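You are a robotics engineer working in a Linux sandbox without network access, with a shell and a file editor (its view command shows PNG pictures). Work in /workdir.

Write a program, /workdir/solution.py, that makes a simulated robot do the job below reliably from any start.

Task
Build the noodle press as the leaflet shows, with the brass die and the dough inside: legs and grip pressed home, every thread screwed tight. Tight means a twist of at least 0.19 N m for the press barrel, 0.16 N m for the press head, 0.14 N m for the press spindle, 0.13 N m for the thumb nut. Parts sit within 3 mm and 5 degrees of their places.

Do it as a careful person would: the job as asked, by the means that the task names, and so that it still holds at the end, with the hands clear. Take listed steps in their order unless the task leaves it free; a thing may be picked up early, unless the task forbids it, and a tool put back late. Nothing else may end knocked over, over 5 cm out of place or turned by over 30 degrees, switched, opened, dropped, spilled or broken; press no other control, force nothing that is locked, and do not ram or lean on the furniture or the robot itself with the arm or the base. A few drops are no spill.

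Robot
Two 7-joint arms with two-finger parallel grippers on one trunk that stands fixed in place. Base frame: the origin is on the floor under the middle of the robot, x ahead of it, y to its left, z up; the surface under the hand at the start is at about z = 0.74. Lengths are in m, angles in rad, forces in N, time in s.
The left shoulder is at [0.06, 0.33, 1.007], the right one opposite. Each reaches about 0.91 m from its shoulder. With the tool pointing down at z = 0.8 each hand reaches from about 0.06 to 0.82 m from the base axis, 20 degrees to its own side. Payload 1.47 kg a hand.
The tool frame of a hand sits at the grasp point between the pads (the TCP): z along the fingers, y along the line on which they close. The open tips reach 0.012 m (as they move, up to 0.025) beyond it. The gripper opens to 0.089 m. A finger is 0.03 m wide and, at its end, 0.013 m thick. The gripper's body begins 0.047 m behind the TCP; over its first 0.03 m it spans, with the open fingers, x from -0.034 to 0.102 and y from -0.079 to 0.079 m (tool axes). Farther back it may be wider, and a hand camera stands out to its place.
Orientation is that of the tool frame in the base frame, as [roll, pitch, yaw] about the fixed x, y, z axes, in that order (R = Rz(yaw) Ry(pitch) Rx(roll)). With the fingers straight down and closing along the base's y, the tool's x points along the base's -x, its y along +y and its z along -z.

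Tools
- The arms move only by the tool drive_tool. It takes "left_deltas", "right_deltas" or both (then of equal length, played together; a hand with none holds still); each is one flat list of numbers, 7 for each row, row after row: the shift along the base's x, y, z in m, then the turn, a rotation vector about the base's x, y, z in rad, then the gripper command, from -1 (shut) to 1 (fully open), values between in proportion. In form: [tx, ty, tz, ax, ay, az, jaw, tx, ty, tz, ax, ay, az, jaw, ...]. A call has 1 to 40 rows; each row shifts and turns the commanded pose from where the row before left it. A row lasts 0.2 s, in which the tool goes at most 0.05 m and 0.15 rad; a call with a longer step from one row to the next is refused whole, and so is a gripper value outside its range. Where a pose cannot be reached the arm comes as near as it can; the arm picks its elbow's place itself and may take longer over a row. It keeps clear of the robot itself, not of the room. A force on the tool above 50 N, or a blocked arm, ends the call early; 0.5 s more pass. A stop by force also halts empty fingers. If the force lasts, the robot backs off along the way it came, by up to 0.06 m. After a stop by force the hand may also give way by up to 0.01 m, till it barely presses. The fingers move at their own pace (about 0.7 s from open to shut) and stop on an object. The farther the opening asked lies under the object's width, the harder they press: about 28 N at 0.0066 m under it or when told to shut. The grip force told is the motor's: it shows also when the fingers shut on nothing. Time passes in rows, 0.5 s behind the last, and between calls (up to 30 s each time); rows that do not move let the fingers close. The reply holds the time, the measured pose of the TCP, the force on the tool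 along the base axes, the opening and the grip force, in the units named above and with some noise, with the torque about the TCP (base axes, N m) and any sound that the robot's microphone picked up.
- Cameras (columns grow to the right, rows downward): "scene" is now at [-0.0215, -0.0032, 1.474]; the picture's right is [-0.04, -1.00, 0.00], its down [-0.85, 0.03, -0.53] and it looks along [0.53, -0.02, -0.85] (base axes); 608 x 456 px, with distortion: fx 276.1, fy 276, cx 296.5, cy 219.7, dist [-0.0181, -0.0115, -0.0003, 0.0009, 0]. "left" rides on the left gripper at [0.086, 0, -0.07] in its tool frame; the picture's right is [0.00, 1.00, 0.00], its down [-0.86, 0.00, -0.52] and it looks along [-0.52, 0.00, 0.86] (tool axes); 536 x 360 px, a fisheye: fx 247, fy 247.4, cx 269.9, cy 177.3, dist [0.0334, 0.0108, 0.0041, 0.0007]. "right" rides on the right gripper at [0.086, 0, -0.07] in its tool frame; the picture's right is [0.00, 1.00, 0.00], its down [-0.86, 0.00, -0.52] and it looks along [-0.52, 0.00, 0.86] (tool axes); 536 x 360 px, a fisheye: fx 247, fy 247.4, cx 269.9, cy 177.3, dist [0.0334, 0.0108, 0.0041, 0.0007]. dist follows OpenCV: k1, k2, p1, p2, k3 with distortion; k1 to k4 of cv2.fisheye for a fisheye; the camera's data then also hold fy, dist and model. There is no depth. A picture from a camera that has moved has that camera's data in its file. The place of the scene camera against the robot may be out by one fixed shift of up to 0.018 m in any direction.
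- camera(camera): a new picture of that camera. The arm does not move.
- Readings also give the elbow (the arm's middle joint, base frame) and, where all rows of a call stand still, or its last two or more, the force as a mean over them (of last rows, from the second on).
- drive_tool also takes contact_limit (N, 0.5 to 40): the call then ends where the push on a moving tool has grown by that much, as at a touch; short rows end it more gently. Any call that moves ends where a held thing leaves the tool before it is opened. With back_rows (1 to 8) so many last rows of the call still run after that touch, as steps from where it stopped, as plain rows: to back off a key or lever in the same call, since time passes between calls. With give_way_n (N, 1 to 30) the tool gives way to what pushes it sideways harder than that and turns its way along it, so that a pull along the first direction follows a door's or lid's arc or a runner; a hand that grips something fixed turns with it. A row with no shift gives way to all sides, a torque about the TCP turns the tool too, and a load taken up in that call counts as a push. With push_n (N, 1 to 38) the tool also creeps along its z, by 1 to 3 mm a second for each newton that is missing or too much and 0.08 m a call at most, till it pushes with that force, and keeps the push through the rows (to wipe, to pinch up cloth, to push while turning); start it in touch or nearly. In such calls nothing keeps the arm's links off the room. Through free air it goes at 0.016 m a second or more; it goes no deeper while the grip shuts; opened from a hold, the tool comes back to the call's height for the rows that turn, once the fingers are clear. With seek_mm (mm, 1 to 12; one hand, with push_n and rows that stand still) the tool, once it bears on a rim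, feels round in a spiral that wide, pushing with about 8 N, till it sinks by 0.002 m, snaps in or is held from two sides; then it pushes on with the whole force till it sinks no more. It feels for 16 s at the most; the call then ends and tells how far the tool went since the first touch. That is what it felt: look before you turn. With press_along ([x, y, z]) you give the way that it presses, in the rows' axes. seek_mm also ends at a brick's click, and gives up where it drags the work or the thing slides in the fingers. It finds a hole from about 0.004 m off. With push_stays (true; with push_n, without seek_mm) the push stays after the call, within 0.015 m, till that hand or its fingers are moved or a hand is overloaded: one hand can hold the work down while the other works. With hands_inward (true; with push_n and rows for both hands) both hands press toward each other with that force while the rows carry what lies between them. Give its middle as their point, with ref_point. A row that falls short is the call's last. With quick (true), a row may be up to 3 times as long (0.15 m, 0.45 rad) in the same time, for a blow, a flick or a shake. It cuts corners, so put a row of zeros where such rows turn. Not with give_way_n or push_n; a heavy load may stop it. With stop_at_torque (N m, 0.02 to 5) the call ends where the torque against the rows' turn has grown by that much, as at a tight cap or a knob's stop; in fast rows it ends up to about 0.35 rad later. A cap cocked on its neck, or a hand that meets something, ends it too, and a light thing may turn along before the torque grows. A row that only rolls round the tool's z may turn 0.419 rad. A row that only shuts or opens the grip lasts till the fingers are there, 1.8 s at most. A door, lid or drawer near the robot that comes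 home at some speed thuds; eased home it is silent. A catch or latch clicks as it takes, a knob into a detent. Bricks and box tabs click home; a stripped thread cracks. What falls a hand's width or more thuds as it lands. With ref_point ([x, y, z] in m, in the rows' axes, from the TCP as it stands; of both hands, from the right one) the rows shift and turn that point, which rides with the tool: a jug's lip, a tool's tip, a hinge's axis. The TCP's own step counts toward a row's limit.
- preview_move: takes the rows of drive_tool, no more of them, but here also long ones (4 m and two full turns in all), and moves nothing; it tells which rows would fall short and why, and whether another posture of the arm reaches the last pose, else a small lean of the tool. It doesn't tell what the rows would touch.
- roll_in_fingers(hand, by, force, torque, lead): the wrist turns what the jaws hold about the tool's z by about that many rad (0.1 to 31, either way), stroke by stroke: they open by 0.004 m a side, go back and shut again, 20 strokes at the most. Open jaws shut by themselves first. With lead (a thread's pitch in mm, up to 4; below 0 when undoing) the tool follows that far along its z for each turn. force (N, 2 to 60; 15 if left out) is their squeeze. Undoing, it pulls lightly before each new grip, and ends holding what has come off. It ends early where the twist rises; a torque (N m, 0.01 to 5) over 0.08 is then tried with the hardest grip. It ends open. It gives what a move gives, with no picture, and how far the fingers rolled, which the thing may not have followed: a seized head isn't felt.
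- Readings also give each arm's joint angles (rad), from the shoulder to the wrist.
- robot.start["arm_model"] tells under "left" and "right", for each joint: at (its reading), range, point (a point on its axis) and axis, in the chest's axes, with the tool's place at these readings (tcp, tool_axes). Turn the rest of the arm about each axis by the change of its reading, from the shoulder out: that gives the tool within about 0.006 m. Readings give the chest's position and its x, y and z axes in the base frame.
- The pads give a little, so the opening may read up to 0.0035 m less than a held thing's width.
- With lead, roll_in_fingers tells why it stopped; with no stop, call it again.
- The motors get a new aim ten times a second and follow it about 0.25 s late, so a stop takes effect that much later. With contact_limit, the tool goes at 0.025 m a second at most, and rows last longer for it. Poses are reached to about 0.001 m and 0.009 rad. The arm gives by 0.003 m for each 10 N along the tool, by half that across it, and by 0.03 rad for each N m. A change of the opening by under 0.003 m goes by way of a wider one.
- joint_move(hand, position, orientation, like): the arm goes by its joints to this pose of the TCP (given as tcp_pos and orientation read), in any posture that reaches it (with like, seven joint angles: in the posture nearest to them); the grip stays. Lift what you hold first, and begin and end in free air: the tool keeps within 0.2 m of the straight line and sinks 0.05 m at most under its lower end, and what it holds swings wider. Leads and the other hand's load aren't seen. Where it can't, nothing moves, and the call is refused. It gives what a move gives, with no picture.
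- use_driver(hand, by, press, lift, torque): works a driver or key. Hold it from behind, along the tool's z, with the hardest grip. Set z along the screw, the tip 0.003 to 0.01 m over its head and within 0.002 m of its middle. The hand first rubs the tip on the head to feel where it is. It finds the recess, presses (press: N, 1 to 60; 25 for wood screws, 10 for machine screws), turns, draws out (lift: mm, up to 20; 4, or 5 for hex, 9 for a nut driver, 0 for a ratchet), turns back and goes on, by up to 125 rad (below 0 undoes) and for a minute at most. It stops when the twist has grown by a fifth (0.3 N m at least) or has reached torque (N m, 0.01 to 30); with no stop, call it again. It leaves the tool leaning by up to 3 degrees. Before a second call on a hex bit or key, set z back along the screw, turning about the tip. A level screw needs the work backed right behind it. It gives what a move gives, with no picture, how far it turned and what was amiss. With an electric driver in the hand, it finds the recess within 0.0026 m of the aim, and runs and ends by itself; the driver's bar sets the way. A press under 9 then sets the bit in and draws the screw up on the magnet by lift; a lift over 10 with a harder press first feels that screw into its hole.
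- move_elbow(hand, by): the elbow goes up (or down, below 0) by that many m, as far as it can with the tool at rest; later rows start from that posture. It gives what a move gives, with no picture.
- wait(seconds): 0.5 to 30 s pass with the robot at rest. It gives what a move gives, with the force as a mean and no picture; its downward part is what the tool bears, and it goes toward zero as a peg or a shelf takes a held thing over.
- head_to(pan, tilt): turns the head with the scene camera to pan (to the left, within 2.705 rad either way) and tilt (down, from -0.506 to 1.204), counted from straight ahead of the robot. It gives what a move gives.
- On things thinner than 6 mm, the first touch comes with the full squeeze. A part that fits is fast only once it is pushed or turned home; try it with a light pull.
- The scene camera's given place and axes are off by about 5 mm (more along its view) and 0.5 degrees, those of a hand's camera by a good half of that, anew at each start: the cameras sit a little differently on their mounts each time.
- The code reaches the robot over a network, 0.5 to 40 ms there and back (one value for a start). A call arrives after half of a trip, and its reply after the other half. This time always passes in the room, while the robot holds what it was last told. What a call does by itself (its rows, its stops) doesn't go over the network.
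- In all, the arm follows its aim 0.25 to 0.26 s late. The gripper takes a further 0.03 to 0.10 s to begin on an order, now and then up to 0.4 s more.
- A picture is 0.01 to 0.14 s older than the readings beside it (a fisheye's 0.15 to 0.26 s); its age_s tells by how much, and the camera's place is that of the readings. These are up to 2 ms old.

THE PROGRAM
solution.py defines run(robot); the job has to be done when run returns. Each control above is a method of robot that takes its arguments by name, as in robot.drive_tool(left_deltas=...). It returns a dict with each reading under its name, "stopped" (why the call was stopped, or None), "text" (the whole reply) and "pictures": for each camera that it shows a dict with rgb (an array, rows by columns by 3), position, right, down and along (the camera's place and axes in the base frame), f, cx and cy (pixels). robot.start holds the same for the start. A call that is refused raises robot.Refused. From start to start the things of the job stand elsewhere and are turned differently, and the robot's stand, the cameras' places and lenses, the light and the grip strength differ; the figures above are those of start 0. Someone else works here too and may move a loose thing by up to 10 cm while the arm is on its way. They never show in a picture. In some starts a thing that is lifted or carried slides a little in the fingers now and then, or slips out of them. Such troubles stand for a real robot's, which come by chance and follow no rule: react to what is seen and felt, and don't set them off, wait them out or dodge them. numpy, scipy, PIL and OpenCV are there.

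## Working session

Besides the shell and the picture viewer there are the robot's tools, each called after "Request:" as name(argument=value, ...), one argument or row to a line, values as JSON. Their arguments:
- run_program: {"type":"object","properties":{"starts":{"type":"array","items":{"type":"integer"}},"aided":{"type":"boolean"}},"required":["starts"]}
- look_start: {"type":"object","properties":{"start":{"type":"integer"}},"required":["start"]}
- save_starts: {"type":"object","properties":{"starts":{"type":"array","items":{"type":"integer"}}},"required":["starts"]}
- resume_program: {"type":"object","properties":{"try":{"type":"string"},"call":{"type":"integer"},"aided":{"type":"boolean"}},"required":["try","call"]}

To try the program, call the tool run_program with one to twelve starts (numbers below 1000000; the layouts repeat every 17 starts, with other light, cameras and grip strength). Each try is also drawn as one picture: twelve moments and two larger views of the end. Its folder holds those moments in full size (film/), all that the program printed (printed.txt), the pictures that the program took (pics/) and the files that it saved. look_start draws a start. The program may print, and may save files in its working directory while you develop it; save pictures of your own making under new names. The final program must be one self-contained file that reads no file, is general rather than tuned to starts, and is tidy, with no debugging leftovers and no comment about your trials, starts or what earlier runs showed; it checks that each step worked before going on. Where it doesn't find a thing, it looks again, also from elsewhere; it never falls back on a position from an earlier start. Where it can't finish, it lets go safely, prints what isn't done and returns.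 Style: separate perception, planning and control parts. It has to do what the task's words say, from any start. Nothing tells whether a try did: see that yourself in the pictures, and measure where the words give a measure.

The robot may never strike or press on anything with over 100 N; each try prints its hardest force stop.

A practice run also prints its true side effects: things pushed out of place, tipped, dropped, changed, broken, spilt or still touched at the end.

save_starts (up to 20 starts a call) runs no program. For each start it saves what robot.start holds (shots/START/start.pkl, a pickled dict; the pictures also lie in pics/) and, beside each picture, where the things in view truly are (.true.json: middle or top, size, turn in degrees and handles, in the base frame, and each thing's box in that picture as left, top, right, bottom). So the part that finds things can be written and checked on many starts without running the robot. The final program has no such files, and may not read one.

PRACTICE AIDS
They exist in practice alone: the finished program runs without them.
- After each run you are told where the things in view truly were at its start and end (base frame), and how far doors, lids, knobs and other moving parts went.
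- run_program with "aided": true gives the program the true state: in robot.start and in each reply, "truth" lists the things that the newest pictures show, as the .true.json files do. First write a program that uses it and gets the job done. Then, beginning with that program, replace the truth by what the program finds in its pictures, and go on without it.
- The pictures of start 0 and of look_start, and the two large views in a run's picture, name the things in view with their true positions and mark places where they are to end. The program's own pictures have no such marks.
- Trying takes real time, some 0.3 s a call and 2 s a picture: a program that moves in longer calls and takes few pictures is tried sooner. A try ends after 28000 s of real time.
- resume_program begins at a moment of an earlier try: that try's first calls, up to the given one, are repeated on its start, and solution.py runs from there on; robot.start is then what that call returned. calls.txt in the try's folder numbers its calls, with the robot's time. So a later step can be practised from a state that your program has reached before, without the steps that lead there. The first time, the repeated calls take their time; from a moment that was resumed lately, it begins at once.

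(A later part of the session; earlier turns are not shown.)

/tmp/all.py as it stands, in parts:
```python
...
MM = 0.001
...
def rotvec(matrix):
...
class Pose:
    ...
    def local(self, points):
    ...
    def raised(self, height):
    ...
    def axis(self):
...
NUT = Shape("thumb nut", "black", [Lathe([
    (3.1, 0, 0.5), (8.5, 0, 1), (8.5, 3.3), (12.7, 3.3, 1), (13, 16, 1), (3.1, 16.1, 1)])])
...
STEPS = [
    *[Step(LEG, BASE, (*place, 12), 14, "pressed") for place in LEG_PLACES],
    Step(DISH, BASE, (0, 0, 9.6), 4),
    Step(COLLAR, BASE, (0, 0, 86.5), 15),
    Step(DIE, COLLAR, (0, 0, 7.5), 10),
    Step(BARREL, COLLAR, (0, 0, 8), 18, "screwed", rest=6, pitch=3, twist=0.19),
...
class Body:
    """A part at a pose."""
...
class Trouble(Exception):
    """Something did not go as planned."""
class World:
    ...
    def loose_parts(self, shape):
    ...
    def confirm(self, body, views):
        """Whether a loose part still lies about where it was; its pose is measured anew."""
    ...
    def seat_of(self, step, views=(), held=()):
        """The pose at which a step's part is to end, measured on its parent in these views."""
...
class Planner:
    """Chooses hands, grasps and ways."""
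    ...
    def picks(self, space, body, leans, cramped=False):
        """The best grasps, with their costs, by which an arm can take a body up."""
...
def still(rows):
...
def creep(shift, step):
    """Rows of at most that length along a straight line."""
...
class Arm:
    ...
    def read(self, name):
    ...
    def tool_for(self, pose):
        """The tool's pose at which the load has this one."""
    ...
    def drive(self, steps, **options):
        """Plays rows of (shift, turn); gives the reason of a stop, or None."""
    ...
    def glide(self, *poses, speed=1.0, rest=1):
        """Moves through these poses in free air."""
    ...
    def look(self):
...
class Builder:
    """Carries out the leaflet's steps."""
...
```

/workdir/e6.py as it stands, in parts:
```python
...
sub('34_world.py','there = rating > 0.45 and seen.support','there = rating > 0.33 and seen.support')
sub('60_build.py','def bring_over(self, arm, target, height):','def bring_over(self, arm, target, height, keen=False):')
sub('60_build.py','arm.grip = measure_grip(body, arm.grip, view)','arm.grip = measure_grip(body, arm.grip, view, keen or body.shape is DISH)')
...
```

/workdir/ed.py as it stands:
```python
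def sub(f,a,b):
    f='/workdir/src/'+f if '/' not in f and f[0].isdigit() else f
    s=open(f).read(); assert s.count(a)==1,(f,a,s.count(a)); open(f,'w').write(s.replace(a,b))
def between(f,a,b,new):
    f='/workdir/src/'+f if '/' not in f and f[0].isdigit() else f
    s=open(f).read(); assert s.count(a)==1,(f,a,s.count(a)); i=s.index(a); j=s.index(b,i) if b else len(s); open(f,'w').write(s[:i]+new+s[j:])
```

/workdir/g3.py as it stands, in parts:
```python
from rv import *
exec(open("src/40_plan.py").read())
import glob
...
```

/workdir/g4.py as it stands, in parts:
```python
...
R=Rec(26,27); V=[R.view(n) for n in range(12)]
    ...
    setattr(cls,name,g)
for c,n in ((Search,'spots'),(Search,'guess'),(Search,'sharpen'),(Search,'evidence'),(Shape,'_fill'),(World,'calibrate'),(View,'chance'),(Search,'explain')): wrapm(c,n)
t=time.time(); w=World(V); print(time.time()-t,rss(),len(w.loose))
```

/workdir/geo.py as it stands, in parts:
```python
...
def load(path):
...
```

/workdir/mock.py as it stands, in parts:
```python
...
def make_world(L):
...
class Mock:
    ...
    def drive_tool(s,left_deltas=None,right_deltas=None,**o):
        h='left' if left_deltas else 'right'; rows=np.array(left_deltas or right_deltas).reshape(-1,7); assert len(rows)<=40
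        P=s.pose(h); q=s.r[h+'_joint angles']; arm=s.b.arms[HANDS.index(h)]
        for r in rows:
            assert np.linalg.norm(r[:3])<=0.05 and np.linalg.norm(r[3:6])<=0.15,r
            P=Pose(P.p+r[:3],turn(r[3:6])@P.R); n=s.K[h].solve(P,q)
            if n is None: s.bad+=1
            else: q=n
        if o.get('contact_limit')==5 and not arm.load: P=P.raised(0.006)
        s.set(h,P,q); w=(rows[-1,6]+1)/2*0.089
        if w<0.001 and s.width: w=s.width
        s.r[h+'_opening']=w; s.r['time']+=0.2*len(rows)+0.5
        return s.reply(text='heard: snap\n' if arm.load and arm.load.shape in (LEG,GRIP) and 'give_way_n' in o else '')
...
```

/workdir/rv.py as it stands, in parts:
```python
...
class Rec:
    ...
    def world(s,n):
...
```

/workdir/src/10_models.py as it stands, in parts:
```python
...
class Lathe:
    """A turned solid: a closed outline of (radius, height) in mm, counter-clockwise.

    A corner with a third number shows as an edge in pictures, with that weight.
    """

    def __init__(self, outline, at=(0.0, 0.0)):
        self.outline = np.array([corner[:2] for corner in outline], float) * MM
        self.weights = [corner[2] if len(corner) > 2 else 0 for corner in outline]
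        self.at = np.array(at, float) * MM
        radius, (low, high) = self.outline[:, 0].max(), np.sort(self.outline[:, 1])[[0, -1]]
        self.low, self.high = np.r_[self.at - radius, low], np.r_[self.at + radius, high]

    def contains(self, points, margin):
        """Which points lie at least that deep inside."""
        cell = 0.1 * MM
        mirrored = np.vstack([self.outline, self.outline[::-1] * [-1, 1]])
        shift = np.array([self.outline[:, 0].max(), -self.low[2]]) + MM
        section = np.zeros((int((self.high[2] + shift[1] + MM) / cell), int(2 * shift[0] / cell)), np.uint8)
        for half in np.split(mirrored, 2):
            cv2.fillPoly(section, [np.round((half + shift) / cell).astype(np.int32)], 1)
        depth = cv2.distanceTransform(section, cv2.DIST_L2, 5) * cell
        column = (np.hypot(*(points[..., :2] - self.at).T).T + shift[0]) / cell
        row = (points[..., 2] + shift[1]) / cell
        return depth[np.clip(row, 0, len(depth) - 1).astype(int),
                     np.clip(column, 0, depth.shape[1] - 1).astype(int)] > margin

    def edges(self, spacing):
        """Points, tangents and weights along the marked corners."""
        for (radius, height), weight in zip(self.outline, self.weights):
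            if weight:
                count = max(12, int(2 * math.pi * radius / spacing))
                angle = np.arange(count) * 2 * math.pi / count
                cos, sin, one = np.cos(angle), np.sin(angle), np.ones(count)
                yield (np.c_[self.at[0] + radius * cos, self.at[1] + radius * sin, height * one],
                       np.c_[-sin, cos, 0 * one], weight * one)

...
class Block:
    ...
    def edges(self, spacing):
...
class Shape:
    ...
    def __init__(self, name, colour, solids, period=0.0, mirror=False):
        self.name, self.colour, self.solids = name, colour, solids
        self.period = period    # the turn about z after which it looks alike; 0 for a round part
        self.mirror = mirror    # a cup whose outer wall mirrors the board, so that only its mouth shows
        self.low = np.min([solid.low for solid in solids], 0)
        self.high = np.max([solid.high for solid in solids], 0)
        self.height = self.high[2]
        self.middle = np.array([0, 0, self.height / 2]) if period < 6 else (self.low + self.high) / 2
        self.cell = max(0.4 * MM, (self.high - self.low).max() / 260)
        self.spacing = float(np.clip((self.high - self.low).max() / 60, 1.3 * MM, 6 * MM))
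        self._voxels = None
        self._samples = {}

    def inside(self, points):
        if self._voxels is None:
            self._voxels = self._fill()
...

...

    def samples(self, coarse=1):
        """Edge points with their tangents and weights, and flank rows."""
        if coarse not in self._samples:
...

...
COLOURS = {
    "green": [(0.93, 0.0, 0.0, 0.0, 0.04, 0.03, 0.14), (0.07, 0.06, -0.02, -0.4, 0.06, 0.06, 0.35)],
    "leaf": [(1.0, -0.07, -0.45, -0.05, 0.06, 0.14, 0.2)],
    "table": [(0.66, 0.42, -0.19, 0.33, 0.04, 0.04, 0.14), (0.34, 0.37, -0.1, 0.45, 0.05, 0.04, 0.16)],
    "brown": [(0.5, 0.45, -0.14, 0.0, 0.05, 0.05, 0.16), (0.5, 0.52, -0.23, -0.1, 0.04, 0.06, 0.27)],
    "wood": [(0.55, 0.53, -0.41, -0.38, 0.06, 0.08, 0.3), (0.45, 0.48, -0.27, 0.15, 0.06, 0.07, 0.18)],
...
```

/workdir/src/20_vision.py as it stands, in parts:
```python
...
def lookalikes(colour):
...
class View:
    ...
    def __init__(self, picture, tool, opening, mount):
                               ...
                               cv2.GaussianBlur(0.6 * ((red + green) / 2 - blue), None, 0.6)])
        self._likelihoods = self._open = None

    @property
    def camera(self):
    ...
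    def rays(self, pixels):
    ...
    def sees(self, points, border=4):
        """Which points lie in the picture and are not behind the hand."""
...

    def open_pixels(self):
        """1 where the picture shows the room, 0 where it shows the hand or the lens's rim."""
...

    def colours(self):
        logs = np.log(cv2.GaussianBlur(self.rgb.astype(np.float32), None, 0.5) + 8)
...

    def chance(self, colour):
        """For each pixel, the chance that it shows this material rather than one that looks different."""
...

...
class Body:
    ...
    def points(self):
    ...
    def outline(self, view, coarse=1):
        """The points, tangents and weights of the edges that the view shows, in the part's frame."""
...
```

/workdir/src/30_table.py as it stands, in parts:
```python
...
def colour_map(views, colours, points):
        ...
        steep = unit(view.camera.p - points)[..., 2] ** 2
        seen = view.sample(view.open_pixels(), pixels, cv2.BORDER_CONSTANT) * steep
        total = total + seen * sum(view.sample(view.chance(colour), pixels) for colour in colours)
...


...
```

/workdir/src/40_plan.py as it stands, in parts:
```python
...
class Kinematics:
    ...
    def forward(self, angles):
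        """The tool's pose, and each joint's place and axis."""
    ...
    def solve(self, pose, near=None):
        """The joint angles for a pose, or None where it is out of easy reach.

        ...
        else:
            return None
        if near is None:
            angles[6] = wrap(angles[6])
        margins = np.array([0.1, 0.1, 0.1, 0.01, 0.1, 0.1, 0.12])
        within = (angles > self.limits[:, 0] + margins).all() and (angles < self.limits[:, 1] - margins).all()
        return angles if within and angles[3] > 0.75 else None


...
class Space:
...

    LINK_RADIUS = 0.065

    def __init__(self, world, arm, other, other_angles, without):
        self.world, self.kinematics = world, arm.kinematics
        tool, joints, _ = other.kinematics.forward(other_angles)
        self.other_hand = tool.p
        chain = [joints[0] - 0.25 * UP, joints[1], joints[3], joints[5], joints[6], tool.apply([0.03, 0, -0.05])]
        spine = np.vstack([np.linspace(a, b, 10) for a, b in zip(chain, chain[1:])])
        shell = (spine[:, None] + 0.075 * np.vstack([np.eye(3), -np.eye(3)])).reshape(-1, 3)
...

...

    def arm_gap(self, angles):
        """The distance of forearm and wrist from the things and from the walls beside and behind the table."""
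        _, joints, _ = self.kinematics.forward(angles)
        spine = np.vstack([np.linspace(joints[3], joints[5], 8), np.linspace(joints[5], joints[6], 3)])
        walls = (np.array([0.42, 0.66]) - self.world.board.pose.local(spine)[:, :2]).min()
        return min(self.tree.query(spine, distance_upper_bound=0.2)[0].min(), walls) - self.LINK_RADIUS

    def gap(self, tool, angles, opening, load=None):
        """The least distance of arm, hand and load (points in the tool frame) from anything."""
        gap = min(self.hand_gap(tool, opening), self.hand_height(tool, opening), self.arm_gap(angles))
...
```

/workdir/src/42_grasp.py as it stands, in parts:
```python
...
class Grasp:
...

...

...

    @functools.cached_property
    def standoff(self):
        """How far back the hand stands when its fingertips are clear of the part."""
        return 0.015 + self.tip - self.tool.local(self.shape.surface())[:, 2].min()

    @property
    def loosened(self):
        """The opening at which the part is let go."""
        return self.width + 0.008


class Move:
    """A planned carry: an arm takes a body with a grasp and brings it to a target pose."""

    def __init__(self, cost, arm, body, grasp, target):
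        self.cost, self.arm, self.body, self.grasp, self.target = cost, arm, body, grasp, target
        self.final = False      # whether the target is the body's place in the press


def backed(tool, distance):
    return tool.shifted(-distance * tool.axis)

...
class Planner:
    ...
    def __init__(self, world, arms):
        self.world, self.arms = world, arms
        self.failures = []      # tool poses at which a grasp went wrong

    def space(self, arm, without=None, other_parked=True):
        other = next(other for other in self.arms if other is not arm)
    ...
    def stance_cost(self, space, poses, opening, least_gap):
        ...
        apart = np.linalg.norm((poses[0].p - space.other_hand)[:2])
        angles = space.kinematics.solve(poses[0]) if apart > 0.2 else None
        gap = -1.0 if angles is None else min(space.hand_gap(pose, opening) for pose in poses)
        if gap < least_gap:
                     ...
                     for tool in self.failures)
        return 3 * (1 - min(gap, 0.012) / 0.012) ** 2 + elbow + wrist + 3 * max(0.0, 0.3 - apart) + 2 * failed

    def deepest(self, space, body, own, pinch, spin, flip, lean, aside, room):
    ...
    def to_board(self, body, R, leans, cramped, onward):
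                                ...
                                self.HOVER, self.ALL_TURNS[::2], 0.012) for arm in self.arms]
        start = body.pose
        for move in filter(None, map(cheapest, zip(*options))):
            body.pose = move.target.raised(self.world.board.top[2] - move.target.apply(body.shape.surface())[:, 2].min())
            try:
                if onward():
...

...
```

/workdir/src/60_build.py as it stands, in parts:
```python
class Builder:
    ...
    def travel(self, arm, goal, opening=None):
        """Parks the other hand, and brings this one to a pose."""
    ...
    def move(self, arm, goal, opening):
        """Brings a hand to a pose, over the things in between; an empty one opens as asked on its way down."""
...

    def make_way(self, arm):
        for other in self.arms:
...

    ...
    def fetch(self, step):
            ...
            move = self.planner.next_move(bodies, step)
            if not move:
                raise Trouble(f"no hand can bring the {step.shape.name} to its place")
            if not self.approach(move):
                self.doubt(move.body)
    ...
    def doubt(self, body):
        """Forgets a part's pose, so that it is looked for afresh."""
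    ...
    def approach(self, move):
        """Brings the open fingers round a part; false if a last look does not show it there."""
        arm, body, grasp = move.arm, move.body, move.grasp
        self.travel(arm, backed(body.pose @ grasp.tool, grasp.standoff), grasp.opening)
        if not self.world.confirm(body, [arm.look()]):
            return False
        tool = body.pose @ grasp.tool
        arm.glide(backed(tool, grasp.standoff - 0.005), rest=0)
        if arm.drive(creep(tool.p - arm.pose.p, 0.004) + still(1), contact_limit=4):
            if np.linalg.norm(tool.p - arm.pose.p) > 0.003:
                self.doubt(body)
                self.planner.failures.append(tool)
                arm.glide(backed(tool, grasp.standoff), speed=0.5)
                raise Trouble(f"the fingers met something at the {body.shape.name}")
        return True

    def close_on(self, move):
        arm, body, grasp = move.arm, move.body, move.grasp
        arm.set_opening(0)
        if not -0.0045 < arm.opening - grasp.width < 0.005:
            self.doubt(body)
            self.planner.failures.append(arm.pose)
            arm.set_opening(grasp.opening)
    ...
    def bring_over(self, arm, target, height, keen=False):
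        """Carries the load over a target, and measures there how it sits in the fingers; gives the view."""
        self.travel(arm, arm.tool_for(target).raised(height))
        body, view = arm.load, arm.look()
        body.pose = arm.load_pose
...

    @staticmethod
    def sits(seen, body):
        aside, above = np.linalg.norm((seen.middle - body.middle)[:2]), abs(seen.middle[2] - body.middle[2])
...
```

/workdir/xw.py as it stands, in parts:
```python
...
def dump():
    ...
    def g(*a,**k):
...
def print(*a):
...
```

```bash
cd /workdir && cat > e7.py <<'E'
from ed import *
between('10_models.py','''    def contains(self, points, margin):
        """Which points lie at least''','    def edges(self, spacing):\n        """Points, tangents and weights along','''    @functools.cached_property
    def section(self):
        """A picture of how deep each point of the cut through the axis lies inside, with a border of 1 mm."""
        shift = np.array([self.outline[:, 0].max(), -self.low[2]]) + MM
        size = np.array([self.high[2] + shift[1] + MM, 2 * shift[0]]) / self.CELL
        inside = np.zeros(size.astype(int), np.uint8)
        for half in self.outline, self.outline[::-1] * [-1, 1]:
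            cv2.fillPoly(inside, [np.round((half + shift) / self.CELL).astype(np.int32)], 1)
        return cv2.distanceTransform(inside, cv2.DIST_L2, 5) * self.CELL

    def contains(self, points, margin):
        """Which points lie at least that deep inside."""
        radii = np.linalg.norm(points[..., :2] - self.at, axis=-1)
        rows = (points[..., 2] - self.low[2] + MM) / self.CELL
        columns = (radii + self.outline[:, 0].max() + MM) / self.CELL
        return self.section[np.clip(rows, 0, self.section.shape[0] - 1).astype(int),
                            np.clip(columns, 0, self.section.shape[1] - 1).astype(int)] > margin

''')
sub('10_models.py','''    A corner with a third number shows as an edge in pictures, with that weight.
    """

''','''    A corner with a third number shows as an edge in pictures, with that weight.
    """

    CELL = 0.1 * MM

''')
between('10_models.py','    def inside(self, points):','    def samples(self, coarse=1):','''    @functools.cached_property
    def voxels(self):
        counts = np.ceil((self.high - self.low) / self.cell).astype(int) + 2
        lines = [self.low[i] + (np.arange(counts[i]) - 0.5) * self.cell for i in range(3)]
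        voxels, margin = np.zeros(counts, bool), 0.95 * self.cell
        for solid in self.solids:
            x, y, z = (slice(*np.searchsorted(lines[i], [solid.low[i] - MM, solid.high[i] + MM])) for i in range(3))
            layer = np.stack(np.meshgrid(0.0, lines[1][y], lines[2][z], indexing="ij"), -1)[0]
            for i in range(x.start, x.stop):
                layer[..., 0] = lines[0][i]
                if solid.hole:
                    voxels[i, y, z] &= ~solid.contains(layer, -margin)
                else:
                    voxels[i, y, z] |= solid.contains(layer, margin)
        return voxels

    def inside(self, points):
        index = ((points - self.low) / self.cell + 1).astype(np.int32)
        return self.voxels[tuple(np.clip(index[..., i], 0, self.voxels.shape[i] - 1) for i in range(3))]

''')
sub('10_models.py','        self._voxels = None\n','')
sub('10_models.py','''        self.at = np.array(at, float) * MM
''','''        self.at, self.hole = np.array(at, float) * MM, False
''')
between('20_vision.py','    def chance(self, colour):','    @staticmethod\n    def sample','''    @functools.cached_property
    def chances(self):
        planes = np.moveaxis(self.colours() - self.mount.green, 2, 0).astype(np.float32)

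        def density(share, means, spreads):
            squares = sum(((plane - mean) / spread) ** 2 for plane, mean, spread in zip(planes, means, spreads))
            return share / math.prod(spreads) * np.exp(-0.5 * squares)

        likelihoods = {name: sum(density(row[0], row[1:4], row[4:]) for row in rows) for name, rows in COLOURS.items()}
        chances = {}
        for colour, own in likelihoods.items():
            rivals = sum(value for name, value in likelihoods.items() if name not in lookalikes(colour))
            chances[colour] = np.round(255 * own / (own + rivals + 1e-3)).astype(np.uint8)
        return chances

    def chance(self, colour):
        """For each pixel, the chance that it shows this material rather than one that looks different."""
        return self.chances[colour].astype(np.float32) / 255

''')
between('20_vision.py','    def open_pixels(self):','    def colours(self):','''    @functools.cached_property
    def open_pixels(self):
        """1 where the picture shows the room, 0 where it shows the hand or the lens's rim."""
        pixels = np.stack(np.meshgrid(*[np.arange(1.5, size, 4) for size in self.size]), -1)
        seen = self.sees(self.camera.p + self.rays(pixels), 0).astype(np.float32)
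        return cv2.resize(cv2.erode(seen, np.ones((3, 3))), tuple(self.size), interpolation=cv2.INTER_NEAREST)

''')
sub('20_vision.py','        self._likelihoods = self._open = None\n','')
sub('30_table.py','view.open_pixels()','view.open_pixels')
sub('32_search.py','view.open_pixels()','view.open_pixels')

# the robot's own body
sub('40_plan.py','''        self.other_hand = tool.p
''','''        self.other_hand = tool.p
        self.posts = [(np.zeros(2), self.MAST_RADIUS), (joints[0, :2], self.SHOULDER_RADIUS)]
''')
sub('40_plan.py','''    LINK_RADIUS = 0.065
''','''    LINK_RADIUS = 0.065
    MAST_RADIUS, SHOULDER_RADIUS = 0.07, 0.165       # the room left to the head's mast and to the other shoulder
''')
between('40_plan.py','    def arm_gap(self, angles):','    def gap(self, tool','''    def arm_gap(self, angles):
        """The distance of forearm and wrist from the things, the robot itself and the walls by the table."""
        _, joints, _ = self.kinematics.forward(angles)
        spine = np.vstack([np.linspace(joints[3], joints[5], 8), np.linspace(joints[5], joints[6], 3)])
        walls = (np.array([0.42, 0.66]) - self.world.board.pose.local(spine)[:, :2]).min()
        posts = min(np.linalg.norm(spine[:, :2] - place, axis=1).min() - radius for place, radius in self.posts)
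        return min(self.tree.query(spine, distance_upper_bound=0.2)[0].min(), walls, posts) - self.LINK_RADIUS

''')
sub('42_grasp.py','''        self.failures = []      # tool poses at which a grasp went wrong
''','''        self.failures = []      # tool poses at which a grasp went wrong
        self.shortfalls = []    # (kinematics, tool pose) where an arm stopped short
''')
sub('42_grasp.py','''        angles = space.kinematics.solve(poses[0]) if apart > 0.2 else None
''','''        barred = any(kinematics is space.kinematics and np.linalg.norm(tool.p - pose.p) < 0.04 and tool.axis @ pose.axis > 0.95
                     for (kinematics, tool), pose in itertools.product(self.shortfalls, poses))
        angles = space.kinematics.solve(poses[0]) if apart > 0.2 and not barred else None
''')
sub('60_build.py','''    def make_way(self, arm):''','''    def check_reached(self, arm, goal):
        """Where an arm has stopped short of a pose, it is not sent there again."""
        if np.linalg.norm(arm.pose.p - goal.p) > 0.008 or np.linalg.norm(rotvec(arm.pose.R @ goal.R.T)) > 0.1:
            self.planner.shortfalls.append((arm.kinematics, goal))
            raise Trouble(f"the {arm.hand} arm does not get there")

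    def make_way(self, arm):''')
between('60_build.py','        arm, body, grasp = move.arm, move.body, move.grasp\n        self.travel(arm, backed','    def close_on','''        arm, body, grasp = move.arm, move.body, move.grasp
        above = backed(body.pose @ grasp.tool, grasp.standoff)
        self.travel(arm, above, grasp.opening)
        self.check_reached(arm, above)
        if not self.world.confirm(body, [arm.look()]):
            return False
        tool = body.pose @ grasp.tool
        arm.glide(backed(tool, grasp.standoff - 0.005), rest=0)
        touched = arm.drive(creep(tool.p - arm.pose.p, 0.004) + still(1), contact_limit=4)
        if np.linalg.norm(tool.p - arm.pose.p) < (0.003 if touched else 0.005):
            return True
        if touched:
            self.doubt(body)
            self.planner.failures.append(tool)
        else:
            self.planner.shortfalls.append((arm.kinematics, tool))
        arm.glide(backed(tool, grasp.standoff), speed=0.5)
        raise Trouble(f"the fingers do not get round the {body.shape.name}")

''')
sub('60_build.py','''        self.travel(arm, arm.tool_for(target).raised(height))
''','''        above = arm.tool_for(target).raised(height)
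        self.travel(arm, above)
        self.check_reached(arm, above)
''')
sub('60_build.py','''            if not move:
                raise Trouble(f"no hand can bring''','''            if not move:
                self.planner.shortfalls.clear()
                raise Trouble(f"no hand can bring''')
E
python3 e7.py; export OMP_NUM_THREADS=1 OPENBLAS_NUM_THREADS=1; sed -i "s/(Shape,'_fill'),//" g4.py; python3 g4.py; sed -n 80,200p mock.py; ls worlds
```

```text
import 84
loaded 145
chance 149 153
chance 159 163
chance 163 167
chance 173 177
evidence 184 189
spots 184 248
spots 248 264
evidence 270 279
spots 270 289
evidence 289 295
spots 289 303
spots 304 314
41.085113525390625 314 15
    for a in b.arms: b.look_round(b.world.press[0].pose.p,a)
    lg=b.let_go; b.let_go=lambda a:(setattr(r,'width',0),lg(a))[1]
    ap=b.approach
    b.doubt=lambda body:setattr(body,'sure',True)
    def approach(m):
        r.width=m.grasp.width
        line.append(f"{m.arm.hand[0]}{'' if m.final else '*'} c{m.cost:.1f}"+(f" l{math.degrees(m.grasp.lean):.0f}" if m.grasp.lean else '')+(f" d{m.grasp.kind[3]*1e3:.0f}" if m.grasp.kind[3] else '')+(' aside' if m.grasp.kind[4] else '')+(' lying' if m.target.tilt>0.1 else ''))
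        return ap(m)
    b.approach=approach; L_=[]
    for step in STEPS:
        line=[]; t=time.time(); bad=r.bad
        try: b.fit(step)
        except Exception as e:
            P('  !!',step.shape.name,line,repr(e),'' if isinstance(e,Trouble) else traceback.format_exc())
            for a in b.arms: a.load=None
            c=b.world.loose_parts(step.shape)
            if c: b.world.loose.remove(c[0])
            b.world.press.append(Body(step.shape,b.world.seat_of(step)))
        L_.append(f"{step.shape.name}[{','.join(line)}]"+(f'{time.time()-t:.0f}s' if time.time()-t>6 else '')+(f' BAD{r.bad-bad}' if r.bad>bad else ''))
    b.stand_clear()
    P('  ',' '.join(L_)); P('   robot s',round(r.r['time']),'cpu',round(time.time()-t0))
if __name__=='__main__':
    from multiprocessing import Pool
    cv2.setNumThreads(1)
    with Pool(2) as p:
        for o in p.imap(job,[int(a) for a in sys.argv[1:]] or range(17)): print(o,end='',flush=True)
0.pkl
1.pkl
11.pkl
13.pkl
14.pkl
2.pkl
3.pkl
5.pkl
6.pkl
9.pkl
m23_0.pkl
m23_3.pkl
m23_4.pkl
m23_7.pkl
near0.pkl
near1.pkl
```

```bash
cd /workdir && cat > mkw2.py <<'E'
import glob,pickle,re,sys
for d in sorted(glob.glob('runs/02[5-9]_*')+glob.glob('runs/03*')):
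    try: D=pickle.load(open(d+'/rec.pkl','rb'))
    except Exception: continue
    L=int(d.split('start')[1])%17
    r=next(r for r in D['rec'] if r['where'][-1]=='approach'); w=r['world']
    if len(w['loose'])<15: print(d,len(w['loose'])); continue
    pickle.dump(dict(board=w['board'][1:3],rack=w['rack'][1:3],clutter=D['clutter'],bodies=w['press']+w['loose']),open(f'worlds/{L}.pkl','wb'))
E
python3 mkw2.py; ls worlds; sed -i '/if L==2 and b.shape is NUT/d' mock.py; export OMP_NUM_THREADS=1 OPENBLAS_NUM_THREADS=1; timeout 570 python3 mock.py 12 11 15 0 2 3 1 7 6 14 4 9 13 10 16 5 8
```

```text
runs/025_start23 14
0.pkl
1.pkl
10.pkl
11.pkl
12.pkl
13.pkl
14.pkl
15.pkl
16.pkl
2.pkl
3.pkl
4.pkl
5.pkl
6.pkl
7.pkl
9.pkl
m23_0.pkl
m23_3.pkl
m23_4.pkl
m23_7.pkl
near0.pkl
near1.pkl
LAYOUT 12 missing [] survey t 40
   leg[l c-1.2] leg[l c-1.2] leg[l c-1.2] dish[l c0.6] collar[l c-0.7] brass die[r c1.0] barrel[r c-1.2] dough[r c0.7] piston[r c1.1] head[r c-1.2] spindle[l c-1.1] crank[l c0.7] thumb nut[r* c1.4 l15 d2,l c-1.1]13s grip[r c-1.2]
   robot s 436 cpu 41
LAYOUT 11 missing [] survey t 40
   leg[l c-1.2] leg[l c-1.1] leg[l c-1.2] dish[l c0.7] collar[l c-0.7] brass die[r c1.2] barrel[r c-1.2] dough[r c1.2] piston[r c1.1] head[r c-1.2] spindle[l c-1.2] crank[r* c2.3 l-15 d10,r c0.4] thumb nut[l* c3.2 l45,r c-1.1]12s grip[r c-1.2]
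   robot s 460 cpu 47
LAYOUT 15 missing [] survey t 38
  !! brass die ['r c1.2'] Trouble('there is no free way') 
   leg[l c-1.2] leg[l c-1.2] leg[l c-1.2] dish[l c0.7] collar[l c-0.2] brass die[r c1.2] barrel[r c-0.9] dough[r c0.7] piston[r c1.2] head[r c-1.2] spindle[l c-0.2] crank[l c1.5] thumb nut[r c-1.1] grip[r c1.1 d-2]
   robot s 390 cpu 26
LAYOUT 0 missing [] survey t 40
   leg[l c-1.2] leg[l c-1.2] leg[l c-1.2] dish[l c0.6] collar[l c-0.7] brass die[r c0.9] barrel[r c-0.8] dough[r c0.7] piston[r c1.1] head[r c-1.2] spindle[l c-1.2] crank[l c0.9] thumb nut[r c-1.1] grip[r* c0.7 l-15 d6,r c-1.2]11s
   robot s 432 cpu 36
LAYOUT 2 missing [] survey t 40
  !! thumb nut ['l* c3.3 l60 d4'] Trouble('there is no free way') 
  !! grip ['r c-0.8'] Trouble('there is no free way') 
   leg[l c-1.2] leg[l c-1.2] leg[l c-1.2] dish[l c0.6] collar[l c-0.7] brass die[r c0.9] barrel[r c-1.2] dough[r c0.7] piston[r c1.1] head[r c-1.2] spindle[l c-1.2] crank[l c1.6] thumb nut[l* c3.3 l60 d4] grip[r c-0.8]
   robot s 372 cpu 36
LAYOUT 3 missing [] survey t 40
   leg[l c-1.2] leg[l c-1.2] leg[l c-1.2] dish[l c0.6] collar[l c-0.7] brass die[r c0.9] barrel[l c-1.2] dough[r c0.7] piston[r c1.8] head[r c-1.2] spindle[l c-1.2] crank[r* c2.2 l-15,r c0.8] thumb nut[r c-0.3] grip[r* c1.0 l-90 d2 aside lying,r* c1.0 l60 d2,r c-1.2]14s
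   robot s 480 cpu 44
LAYOUT 1 missing [] survey t 40
   leg[l c-1.2] leg[l c-1.2] leg[l c-1.2] dish[l c0.6] collar[l c-0.7] brass die[r c0.9] barrel[l c-1.2] dough[r c0.7] piston[r c1.4] head[r c-1.2] spindle[l c-1.2] crank[r* c-0.4 aside,l c0.3]14s thumb nut[l c0.3 d-6] grip[r c-0.6 d-2]
   robot s 451 cpu 41
LAYOUT 7 missing [] survey t 40
   leg[l c-1.2] leg[l c-1.2] leg[l c-1.2] dish[l c0.7] collar[l c-0.7] brass die[r c0.9] barrel[r c-1.2] dough[r c1.5] piston[r c1.1] head[r c-0.4] spindle[l c-1.2] crank[l c0.4] thumb nut[r c-1.1] grip[r c-0.7]
   robot s 416 cpu 30
LAYOUT 6 missing [] survey t 40
   leg[l c-1.2] leg[l c-1.2] leg[l c-1.2] dish[l c0.6] collar[l c-0.7] brass die[r c1.2] barrel[r c-1.1] dough[l c0.8] piston[r c1.3] head[r c-1.0] spindle[l c-1.1] crank[l c1.8 d-4] thumb nut[r* c1.1 l15,r c-0.6]11s grip[r c-0.8]
   robot s 437 cpu 43
LAYOUT 14 missing [] survey t 38
   leg[l c-1.0] leg[l c-1.2] leg[l c-1.2] dish[l c0.7] collar[l c-0.6] brass die[l c0.9] barrel[r c-0.8] dough[l c0.7] piston[r c1.3] head[r c-0.8] spindle[l c-1.2] crank[r c2.2] thumb nut[l c-1.1] grip[l c-1.2]
   robot s 419 cpu 36
LAYOUT 4 missing [] survey t 40
   leg[l c-1.2] leg[l c-1.2] leg[l c-1.2] dish[l c0.6] collar[l c-0.7] brass die[r c0.9] barrel[r c0.2] dough[r c0.8] piston[r* c0.6 l-15 d6,l c1.1]12s head[r c-1.2] spindle[l c-0.6] crank[l c1.3] thumb nut[r c-1.0] grip[r c-1.2]
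   robot s 441 cpu 37
LAYOUT 9 missing [] survey t 38
   leg[l c-1.2] leg[l c-1.2] leg[l c-1.1] dish[l c0.6] collar[l c-0.7] brass die[r c1.1] barrel[l c-1.0] dough[r c1.3] piston[l c1.4] head[r c-0.8] spindle[l c-1.2] crank[l c0.8] thumb nut[r* c-1.1,l c-1.1]17s grip[l c-1.2]
   robot s 445 cpu 49
LAYOUT 13 missing [] survey t 40
   leg[l c-1.2] leg[l c-1.2] leg[l c-1.2] dish[l c0.6] collar[l c-0.7] brass die[r c0.9] barrel[r c-1.0] dough[r c0.7] piston[r c1.1] head[r c-1.2] spindle[l c-1.1] crank[r c1.4] thumb nut[r c-1.1] grip[r* c0.4 l-90 d8 aside lying,r* c1.6 l-45 d-2,r c-1.2]16s
   robot s 450 cpu 45
LAYOUT 10 missing [] survey t 40
   leg[l c-1.2] leg[l c-1.2] leg[l c-1.2] dish[l c0.7] collar[l c-0.7] brass die[r c0.9] barrel[r c-1.2] dough[r c0.7] piston[r c1.5] head[r c-1.2] spindle[l c-1.2] crank[l c1.6] thumb nut[r c-0.7] grip[r c-0.2]
   robot s 404 cpu 33
LAYOUT 16 missing [] survey t 40
   leg[l c-1.2] leg[l c-1.2] leg[l c-1.2] dish[l c0.6] collar[l c-0.7] brass die[r c0.9] barrel[r c-1.2] dough[r c0.8] piston[r c1.1] head[r c-1.2] spindle[l c-1.2] crank[r c1.2] thumb nut[r c-0.7] grip[r c-1.1]
   robot s 412 cpu 31
LAYOUT 5 missing [] survey t 40
   leg[l c-1.2] leg[l c-1.2] leg[l c-1.2] dish[l c0.6] collar[l c-0.7] brass die[r c0.9] barrel[r c-1.2] dough[r c0.7] piston[r c1.1] head[l c-0.8] spindle[l c-1.2] crank[r c0.8] thumb nut[r c0.0 d-4] grip[r c-0.6]
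   robot s 410 cpu 31
LAYOUT 8 missing ['steel die'] survey t 40
   leg[l c-1.2] leg[l c-1.2] leg[l c-1.2] dish[l c0.6] collar[l c-0.7] brass die[r c0.9] barrel[r c-1.2] dough[r c0.7] piston[r c1.1] head[r c-1.2] spindle[l c-0.8] crank[r c1.3] thumb nut[r c0.5] grip[r c-1.1]
   robot s 412 cpu 27
```

```bash
cd /workdir && cat > e8.py <<'E'
from ed import *
between('40_plan.py','    def arm_gap(self, angles):','    def gap(self, tool','''    def spine(self, angles):
        """Points along the forearm and the wrist."""
        _, joints, _ = self.kinematics.forward(angles)
        return np.vstack([np.linspace(joints[3], joints[5], 8), np.linspace(joints[5], joints[6], 3)])

    def arm_gap(self, angles):
        """The distance of forearm and wrist from the things and from the walls beside and behind the table."""
        spine = self.spine(angles)
        walls = (np.array([0.42, 0.66]) - self.world.board.pose.local(spine)[:, :2]).min()
        return min(self.tree.query(spine, distance_upper_bound=0.2)[0].min(), walls) - self.LINK_RADIUS

    def trunk_gap(self, angles):
        """How far forearm and wrist stay outside the room that the robot keeps free round itself."""
        spine = self.spine(angles)[:, :2]
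        return min(np.linalg.norm(spine - place, axis=1).min() - radius for place, radius in self.posts)

''')
sub('40_plan.py','''    MAST_RADIUS, SHOULDER_RADIUS = 0.07, 0.165       # the room left to the head's mast and to the other shoulder
''','''    MAST_ROOM, SHOULDER_ROOM = 0.135, 0.22      # round the head's mast and the other arm's shoulder
''')
sub('40_plan.py','[(np.zeros(2), self.MAST_RADIUS), (joints[0, :2], self.SHOULDER_RADIUS)]','[(np.zeros(2), self.MAST_ROOM), (joints[0, :2], self.SHOULDER_ROOM)]')
sub('42_grasp.py','''            return None
        elbow = max(''','''            return None
        trunk = min(map(space.trunk_gap, postures))
        if trunk < 0:
            return None
        elbow = max(''')
sub('42_grasp.py','''        return 3 * (1 - min(gap, 0.012) / 0.012) ** 2 + elbow + wrist + 3 * max(0.0, 0.3 - apart) + 2 * failed
''','''        crowding = 3 * (1 - min(gap, 0.012) / 0.012) ** 2 + 3 * max(0.0, 0.3 - apart) + 30 * max(0.0, 0.04 - trunk)
        return crowding + elbow + wrist + 2 * failed
''')
E
python3 e8.py; export OMP_NUM_THREADS=1 OPENBLAS_NUM_THREADS=1; timeout 570 python3 mock.py 12 11 15 0 2 7
```

```text
LAYOUT 12 missing [] survey t 40
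   leg[l c-1.2] leg[l c-1.2] leg[l c-1.2] dish[l c0.6] collar[l c-0.7] brass die[r c1.0] barrel[r c-1.2] dough[r c0.7] piston[r c1.1] head[r c-1.2] spindle[l c-1.1] crank[l c0.7] thumb nut[r* c1.4 l15 d2,l c-1.1]12s grip[r c-1.2]
   robot s 436 cpu 35
LAYOUT 11 missing [] survey t 40
   leg[l c-1.2] leg[l c-1.1] leg[l c-1.2] dish[l c0.7] collar[l c-0.7] brass die[r c1.2] barrel[r c-1.2] dough[r c1.2] piston[r c1.1] head[r c-1.2] spindle[l c-1.2] crank[r* c2.3 l-15 d10,r c0.4] thumb nut[l* c3.6 l45,r c-1.1]11s grip[r c-1.2]
   robot s 456 cpu 44
LAYOUT 15 missing [] survey t 38
   leg[l c-1.2] leg[l c-1.2] leg[l c-1.2] dish[l c0.7] collar[l c-0.2] brass die[l c1.6] barrel[r c-0.9] dough[r c0.7] piston[r c1.2] head[r c-1.2] spindle[l c-0.2] crank[l c1.7] thumb nut[r c-1.1] grip[r c1.1 d-2]
   robot s 407 cpu 27
LAYOUT 0 missing [] survey t 40
   leg[l c-1.2] leg[l c-1.2] leg[l c-1.2] dish[l c0.6] collar[l c-0.7] brass die[r c0.9] barrel[r c-0.8] dough[r c0.7] piston[r c1.1] head[r c-1.2] spindle[l c-1.2] crank[l c0.9] thumb nut[r c-1.1] grip[r* c0.7 l-15 d6,r c-1.2]11s
   robot s 432 cpu 40
LAYOUT 2 missing [] survey t 40
   leg[l c-1.2] leg[l c-1.2] leg[l c-1.2] dish[l c0.6] collar[l c-0.7] brass die[r c0.9] barrel[r c-1.2] dough[r c0.7] piston[r c1.1] head[r c-1.2] spindle[l c-1.2] crank[l c1.6] thumb nut[l* c4.1 l60 d4,l c-1.0] grip[r c-0.8]
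   robot s 434 cpu 34
LAYOUT 7 missing [] survey t 40
   leg[l c-1.2] leg[l c-1.2] leg[l c-1.2] dish[l c0.7] collar[l c-0.7] brass die[r c0.9] barrel[r c-1.2] dough[r c1.5] piston[r c1.1] head[r c-0.4] spindle[l c-1.2] crank[l c0.4] thumb nut[r c-1.1] grip[r c-0.7]
   robot s 416 cpu 31
```

```bash
cd /workdir && grep -h "== thumb\|thumb nut s" runs/025_start19/log.txt runs/026_start28/log.txt runs/025_start23/log.txt; cat > g5.py <<'E'
import sys; sys.argv=sys.argv[:1]
exec(open('mock.py').read().split("if __name__")[0])
for L in (2,11,12):
    r=Mock(L); b=Builder(r); r.b=b; w=b.world=make_world(L); p=b.planner=Planner(w,b.arms)
    for st in STEPS[:-2]:
        w.loose.remove(w.loose_parts(st.shape)[0]); w.press.append(Body(st.shape,w.seat_of(st)))
    n=w.loose_parts(NUT)[0]; print(L,n.middle,n.pose.axis)
    for a in b.arms:
        sp=p.space(a,n)
        for leans in ([0.0],p.LEANS):
            print(' ',a.hand,[f'{c:.1f}/l{math.degrees(g.lean):.0f}/d{g.kind[3]*1e3:.0f}/t{math.degrees(math.acos(-(n.pose@g.tool).axis[2])):.0f}' for c,g in p.picks(sp,n,leans)][:10])
E
export OMP_NUM_THREADS=1 OPENBLAS_NUM_THREADS=1; python3 g5.py
```

```text
        thumb nut s0.72 [ 0.264 -0.078  0.752]  err[-1.2 -0.5  0. ] tilt 85/90
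        thumb nut s0.74 [ 0.264 -0.077  0.752]  err[-0.6 -0.4 -0.1] tilt 90/90
 782 #266 == thumb nut right RELAY c2.5 lean60 depth2 aside0 [ 0.264 -0.077  0.752] -> [0.558 0.    0.755] real 1632
 814 #280 == thumb nut right final c-1.1 lean0 depth0 aside0 [0.558 0.003 0.758] -> [0.426 0.101 1.006] real 1687
   1013 fitted v62 thumb nut s0.84 shown 75 dz-0.8 tilt0 err[-0.8 -0.  -0.7] tilt 0/0
        thumb nut s0.73 [ 0.275 -0.186  0.752]  err[-0.8 -0.7 -0.1] tilt 53/52
        thumb nut s0.72 [ 0.275 -0.186  0.752]  err[ 0.3 -0.5  0.2] tilt 50/49
 826 #290 == thumb nut left RELAY c1.6 lean30 depth-2 aside0 [ 0.275 -0.186  0.752] -> [ 0.5   -0.111  0.75 ] real 1681
 863 #305 == thumb nut right final c-1.1 lean0 depth0 aside0 [ 0.502 -0.11   0.758] -> [ 0.351 -0.037  1.006] real 1740
   1074 fitted v64 thumb nut s0.82 shown 74 dz-0.0 tilt0 err[-0.3 -0.5  0.1] tilt 0/0
        thumb nut s0.49 [ 0.324 -0.207  0.748]  err[-1.2 -0.2 -3. ] tilt 0/44
        thumb nut s0.63 [ 0.325 -0.207  0.752]  err[-0.  -0.2  0.9] tilt 45/44
 889 #316 == thumb nut right RELAY c1.2 lean15 depth0 aside0 [ 0.325 -0.207  0.752] -> [ 0.59  -0.039  0.75 ] real 1828
 918 #329 == thumb nut right final c-0.6 lean0 depth0 aside0 [ 0.591 -0.04   0.758] -> [0.507 0.105 1.006] real 1873
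 966 #348 == thumb nut right final c-0.6 lean0 depth0 aside0 [ 0.589 -0.04   0.758] -> [0.507 0.105 1.006] real 1946
        thumb nut s0.74 [0.586 0.263 0.758] sure err[0. 1. 0.] tilt 0/0
1043 #396 == thumb nut left final c-0.7 lean0 depth0 aside0 [0.586 0.263 0.758] -> [0.507 0.106 1.006] real 2077
   1254 fitted v102 thumb nut s0.79 shown 82 dz-0.4 tilt1 err[-0.5  1.  -0.3] tilt 1/0
2 [ 0.264 -0.078  0.752] [-0.995 -0.062  0.083]
  left []
  left ['0.7/l60/d4/t25', '1.1/l-60/d4/t25']
  right []
  right ['0.3/l60/d4/t25', '0.6/l-60/d4/t25', '2.2/l-45/d0/t40']
11 [ 0.275 -0.186  0.752] [-0.791 -0.137  0.596]
  left []
  left ['2.1/l-45/d0/t14', '2.6/l45/d4/t8', '2.7/l-45/d4/t8']
  right []
  right ['2.0/l-60/d0/t7', '2.0/l-45/d0/t14', '2.4/l-45/d4/t8', '2.5/l45/d0/t14', '3.0/l60/d0/t7', '3.1/l45/d4/t8']
12 [ 0.322 -0.139  0.752] [-0.797 -0.111  0.594]
  left []
  left ['0.7/l30/d0/t25', '1.2/l-30/d0/t25', '1.5/l-45/d4/t9', '1.6/l45/d4/t9', '1.7/l-60/d0/t6', '1.8/l15/d2/t39', '1.9/l30/d6/t24', '2.1/l60/d0/t6', '2.1/l-30/d6/t24', '2.3/l-15/d2/t39']
  right []
  right ['0.9/l15/d2/t39', '1.0/l30/d0/t25', '1.0/l-30/d0/t25', '1.5/l-60/d0/t6', '1.6/l-45/d4/t9', '1.8/l30/d6/t24', '1.8/l-15/d2/t39', '2.1/l-30/d6/t24', '2.2/l45/d4/t9', '2.3/l-30/d0/t25']
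```

```bash
cd /workdir && cat > e9.py <<'E'
from ed import *
sub('42_grasp.py','''        start = body.pose
        for move in filter(None, map(cheapest, zip(*options))):
''','''        start = body.pose
        moves = [(move.cost + 0.08 * rank, move) for rank, move in enumerate(map(cheapest, zip(*options))) if move]
        for _, move in sorted(moves, key=lambda pair: pair[0]):
''')
E
python3 e9.py; export OMP_NUM_THREADS=1 OPENBLAS_NUM_THREADS=1; timeout 570 python3 mock.py 12 11 0 2 3 13 9 1 4 6
```

```text
LAYOUT 12 missing [] survey t 40
   leg[l c-1.2] leg[l c-1.2] leg[l c-1.2] dish[l c0.6] collar[l c-0.7] brass die[r c1.0] barrel[r c-1.2] dough[r c0.7] piston[r c1.1] head[r c-1.2] spindle[l c-1.1] crank[l c0.7] thumb nut[r* c1.2 l15 d2,r c-1.1]55s grip[r c-1.2]
   robot s 430 cpu 81
LAYOUT 11 missing [] survey t 40
   leg[l c-1.2] leg[l c-1.1] leg[l c-1.2] dish[l c0.7] collar[l c-0.7] brass die[r c1.2] barrel[r c-1.2] dough[r c1.2] piston[r c1.1] head[r c-1.2] spindle[l c-1.2] crank[r* c2.3 l-15 d10,r c0.4]8s thumb nut[l* c3.1 l45,l c-1.1]25s BAD22 grip[r c-1.2]
   robot s 456 cpu 58
LAYOUT 0 missing [] survey t 40
   leg[l c-1.2] leg[l c-1.2] leg[l c-1.2] dish[l c0.6] collar[l c-0.7] brass die[r c0.9] barrel[r c-0.8] dough[r c0.7] piston[r c1.1] head[r c-1.2] spindle[l c-1.2] crank[l c0.9] thumb nut[r c-1.1] grip[r* c0.7 l-15 d6,r c-1.2]19s
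   robot s 432 cpu 44
LAYOUT 2 missing [] survey t 40
   leg[l c-1.2] leg[l c-1.2] leg[l c-1.2] dish[l c0.6] collar[l c-0.7] brass die[r c0.9] barrel[r c-1.2] dough[r c0.7] piston[r c1.1] head[r c-1.2] spindle[l c-1.2] crank[l c1.6] thumb nut[r* c2.6 l60 d4,r c-1.1]13s grip[r c-0.8]
   robot s 435 cpu 38
LAYOUT 3 missing [] survey t 40
   leg[l c-1.2] leg[l c-1.2] leg[l c-1.2] dish[l c0.6] collar[l c-0.7] brass die[r c0.9] barrel[l c-1.2] dough[r c0.7] piston[r c1.8] head[r c-1.2] spindle[l c-1.2] crank[r* c1.9 l-15,r c0.6] thumb nut[r c-0.3] grip[r* c1.0 l-90 d2 aside lying,r* c1.0 l60 d2,r c-1.2]34s
   robot s 478 cpu 62
LAYOUT 13 missing [] survey t 40
   leg[l c-1.2] leg[l c-1.2] leg[l c-1.2] dish[l c0.6] collar[l c-0.7] brass die[r c0.9] barrel[r c-1.0] dough[r c0.7] piston[r c1.1] head[r c-1.2] spindle[l c-1.1] crank[r c1.4] thumb nut[r c-1.1] grip[r* c0.4 l-90 d8 aside lying,r* c1.6 l-45 d-2,r c-1.2]49s
   robot s 450 cpu 72
LAYOUT 9 missing [] survey t 38
   leg[l c-1.2] leg[l c-1.2] leg[l c-1.1] dish[l c0.6] collar[l c-0.7] brass die[r c1.1] barrel[l c-1.0] dough[r c1.3] piston[l c1.4] head[r c-0.8] spindle[l c-1.2] crank[l c0.8] thumb nut[r* c-1.1,l c-1.1]13s grip[l c-1.2]
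   robot s 445 cpu 42
LAYOUT 1 missing [] survey t 40
   leg[l c-1.2] leg[l c-1.2] leg[l c-1.2] dish[l c0.6] collar[l c-0.7] brass die[r c0.9] barrel[l c-1.2] dough[r c0.7] piston[r c1.4] head[r c-1.2] spindle[l c-1.2] crank[r* c-0.8 aside,r c0.4]35s thumb nut[l c0.3 d-6] grip[r c-0.6 d-2]
   robot s 440 cpu 58
LAYOUT 4 missing [] survey t 40
   leg[l c-1.2] leg[l c-1.2] leg[l c-1.2] dish[l c0.6] collar[l c-0.7] brass die[r c0.9] barrel[r c0.2] dough[r c0.8] piston[r* c0.3 l-15 d6,r c1.1]13s head[r c-1.2] spindle[l c-0.6] crank[l c1.3] thumb nut[r c-1.0] grip[r c-1.2]
   robot s 431 cpu 33
LAYOUT 6 missing [] survey t 40
   leg[l c-1.2] leg[l c-1.2] leg[l c-1.2] dish[l c0.6] collar[l c-0.7] brass die[r c1.2] barrel[r c-1.1] dough[l c0.8] piston[r c1.3] head[r c-1.0] spindle[l c-1.1] crank[l c1.8 d-4] thumb nut[r* c1.1 l15,r c-0.6]26s grip[r c-0.8]
   robot s 437 cpu 46
```

```bash
cd /workdir && sed 's/if n is None: s.bad+=1/if n is None: s.bad+=1; print(h,P.p.round(3),P.axis.round(2),np.round(q,2),bool(arm.load))/' mock.py > mock2.py; export OMP_NUM_THREADS=1 OPENBLAS_NUM_THREADS=1; python3 mock2.py 11 | cut -c1-200
```

```text
LAYOUT 11 missing [] survey t 40
   leg[l c-1.2] leg[l c-1.1] leg[l c-1.2] dish[l c0.7] collar[l c-0.7] brass die[r c1.2] barrel[r c-1.2] dough[r c1.2] piston[r c1.1] head[r c-1.2] spindle[l c-1.2] crank[r* c2.3 l-15 d10,r c0.4]6s th
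   robot s 456 cpu 48
left [0.452 0.086 0.945] [ 0.61 -0.35 -0.71] [ 0.7  -0.19  0.    2.31  2.67 -0.27 -2.56] True
left [0.464 0.078 0.918] [ 0.61 -0.35 -0.71] [ 0.7  -0.19  0.    2.31  2.67 -0.27 -2.56] True
left [0.464 0.078 0.886] [ 0.61 -0.35 -0.71] [ 0.7  -0.19  0.    2.31  2.67 -0.27 -2.56] True
left [0.464 0.078 0.853] [ 0.61 -0.35 -0.71] [ 0.7  -0.19  0.    2.31  2.67 -0.27 -2.56] True
left [0.464 0.078 0.825] [ 0.61 -0.35 -0.71] [ 0.7  -0.19  0.    2.31  2.67 -0.27 -2.56] True
left [0.464 0.078 0.809] [ 0.61 -0.35 -0.71] [ 0.7  -0.19  0.    2.31  2.67 -0.27 -2.56] True
left [0.464 0.078 0.804] [ 0.61 -0.35 -0.71] [ 0.7  -0.19  0.    2.31  2.67 -0.27 -2.56] True
left [0.464 0.078 0.804] [ 0.61 -0.35 -0.71] [ 0.7  -0.19  0.    2.31  2.67 -0.27 -2.56] True
left [0.464 0.078 0.796] [ 0.61 -0.35 -0.71] [ 0.7  -0.19  0.    2.31  2.67 -0.27 -2.56] True
left [0.464 0.078 0.787] [ 0.61 -0.35 -0.71] [ 0.7  -0.19  0.    2.31  2.67 -0.27 -2.56] True
left [0.464 0.078 0.785] [ 0.61 -0.35 -0.71] [ 0.7  -0.19  0.    2.31  2.67 -0.27 -2.56] True
left [0.464 0.078 0.783] [ 0.61 -0.35 -0.71] [ 0.7  -0.19  0.    2.31  2.67 -0.27 -2.56] True
left [0.464 0.078 0.781] [ 0.61 -0.35 -0.71] [ 0.7  -0.19  0.    2.31  2.67 -0.27 -2.56] True
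left [0.464 0.078 0.779] [ 0.61 -0.35 -0.71] [ 0.7  -0.19  0.    2.31  2.67 -0.27 -2.56] True
left [0.464 0.078 0.777] [ 0.61 -0.35 -0.71] [ 0.7  -0.19  0.    2.31  2.67 -0.27 -2.56] True
left [0.464 0.078 0.775] [ 0.61 -0.35 -0.71] [ 0.7  -0.19  0.    2.31  2.67 -0.27 -2.56] True
left [0.464 0.078 0.773] [ 0.61 -0.35 -0.71] [ 0.7  -0.19  0.    2.31  2.67 -0.27 -2.56] True
left [0.464 0.078 0.773] [ 0.61 -0.35 -0.71] [ 0.7  -0.19  0.    2.31  2.67 -0.27 -2.56] False
left [0.46  0.081 0.778] [ 0.61 -0.35 -0.71] [ 0.7  -0.19  0.    2.31  2.67 -0.27 -2.56] False
left [0.452 0.086 0.788] [ 0.61 -0.35 -0.71] [ 0.7  -0.19  0.    2.31  2.67 -0.27 -2.56] False
left [0.447 0.088 0.793] [ 0.61 -0.35 -0.71] [ 0.7  -0.19  0.    2.31  2.67 -0.27 -2.56] False
left [0.447 0.088 0.793] [ 0.61 -0.35 -0.71] [ 0.7  -0.19  0.    2.31  2.67 -0.27 -2.56] False
```

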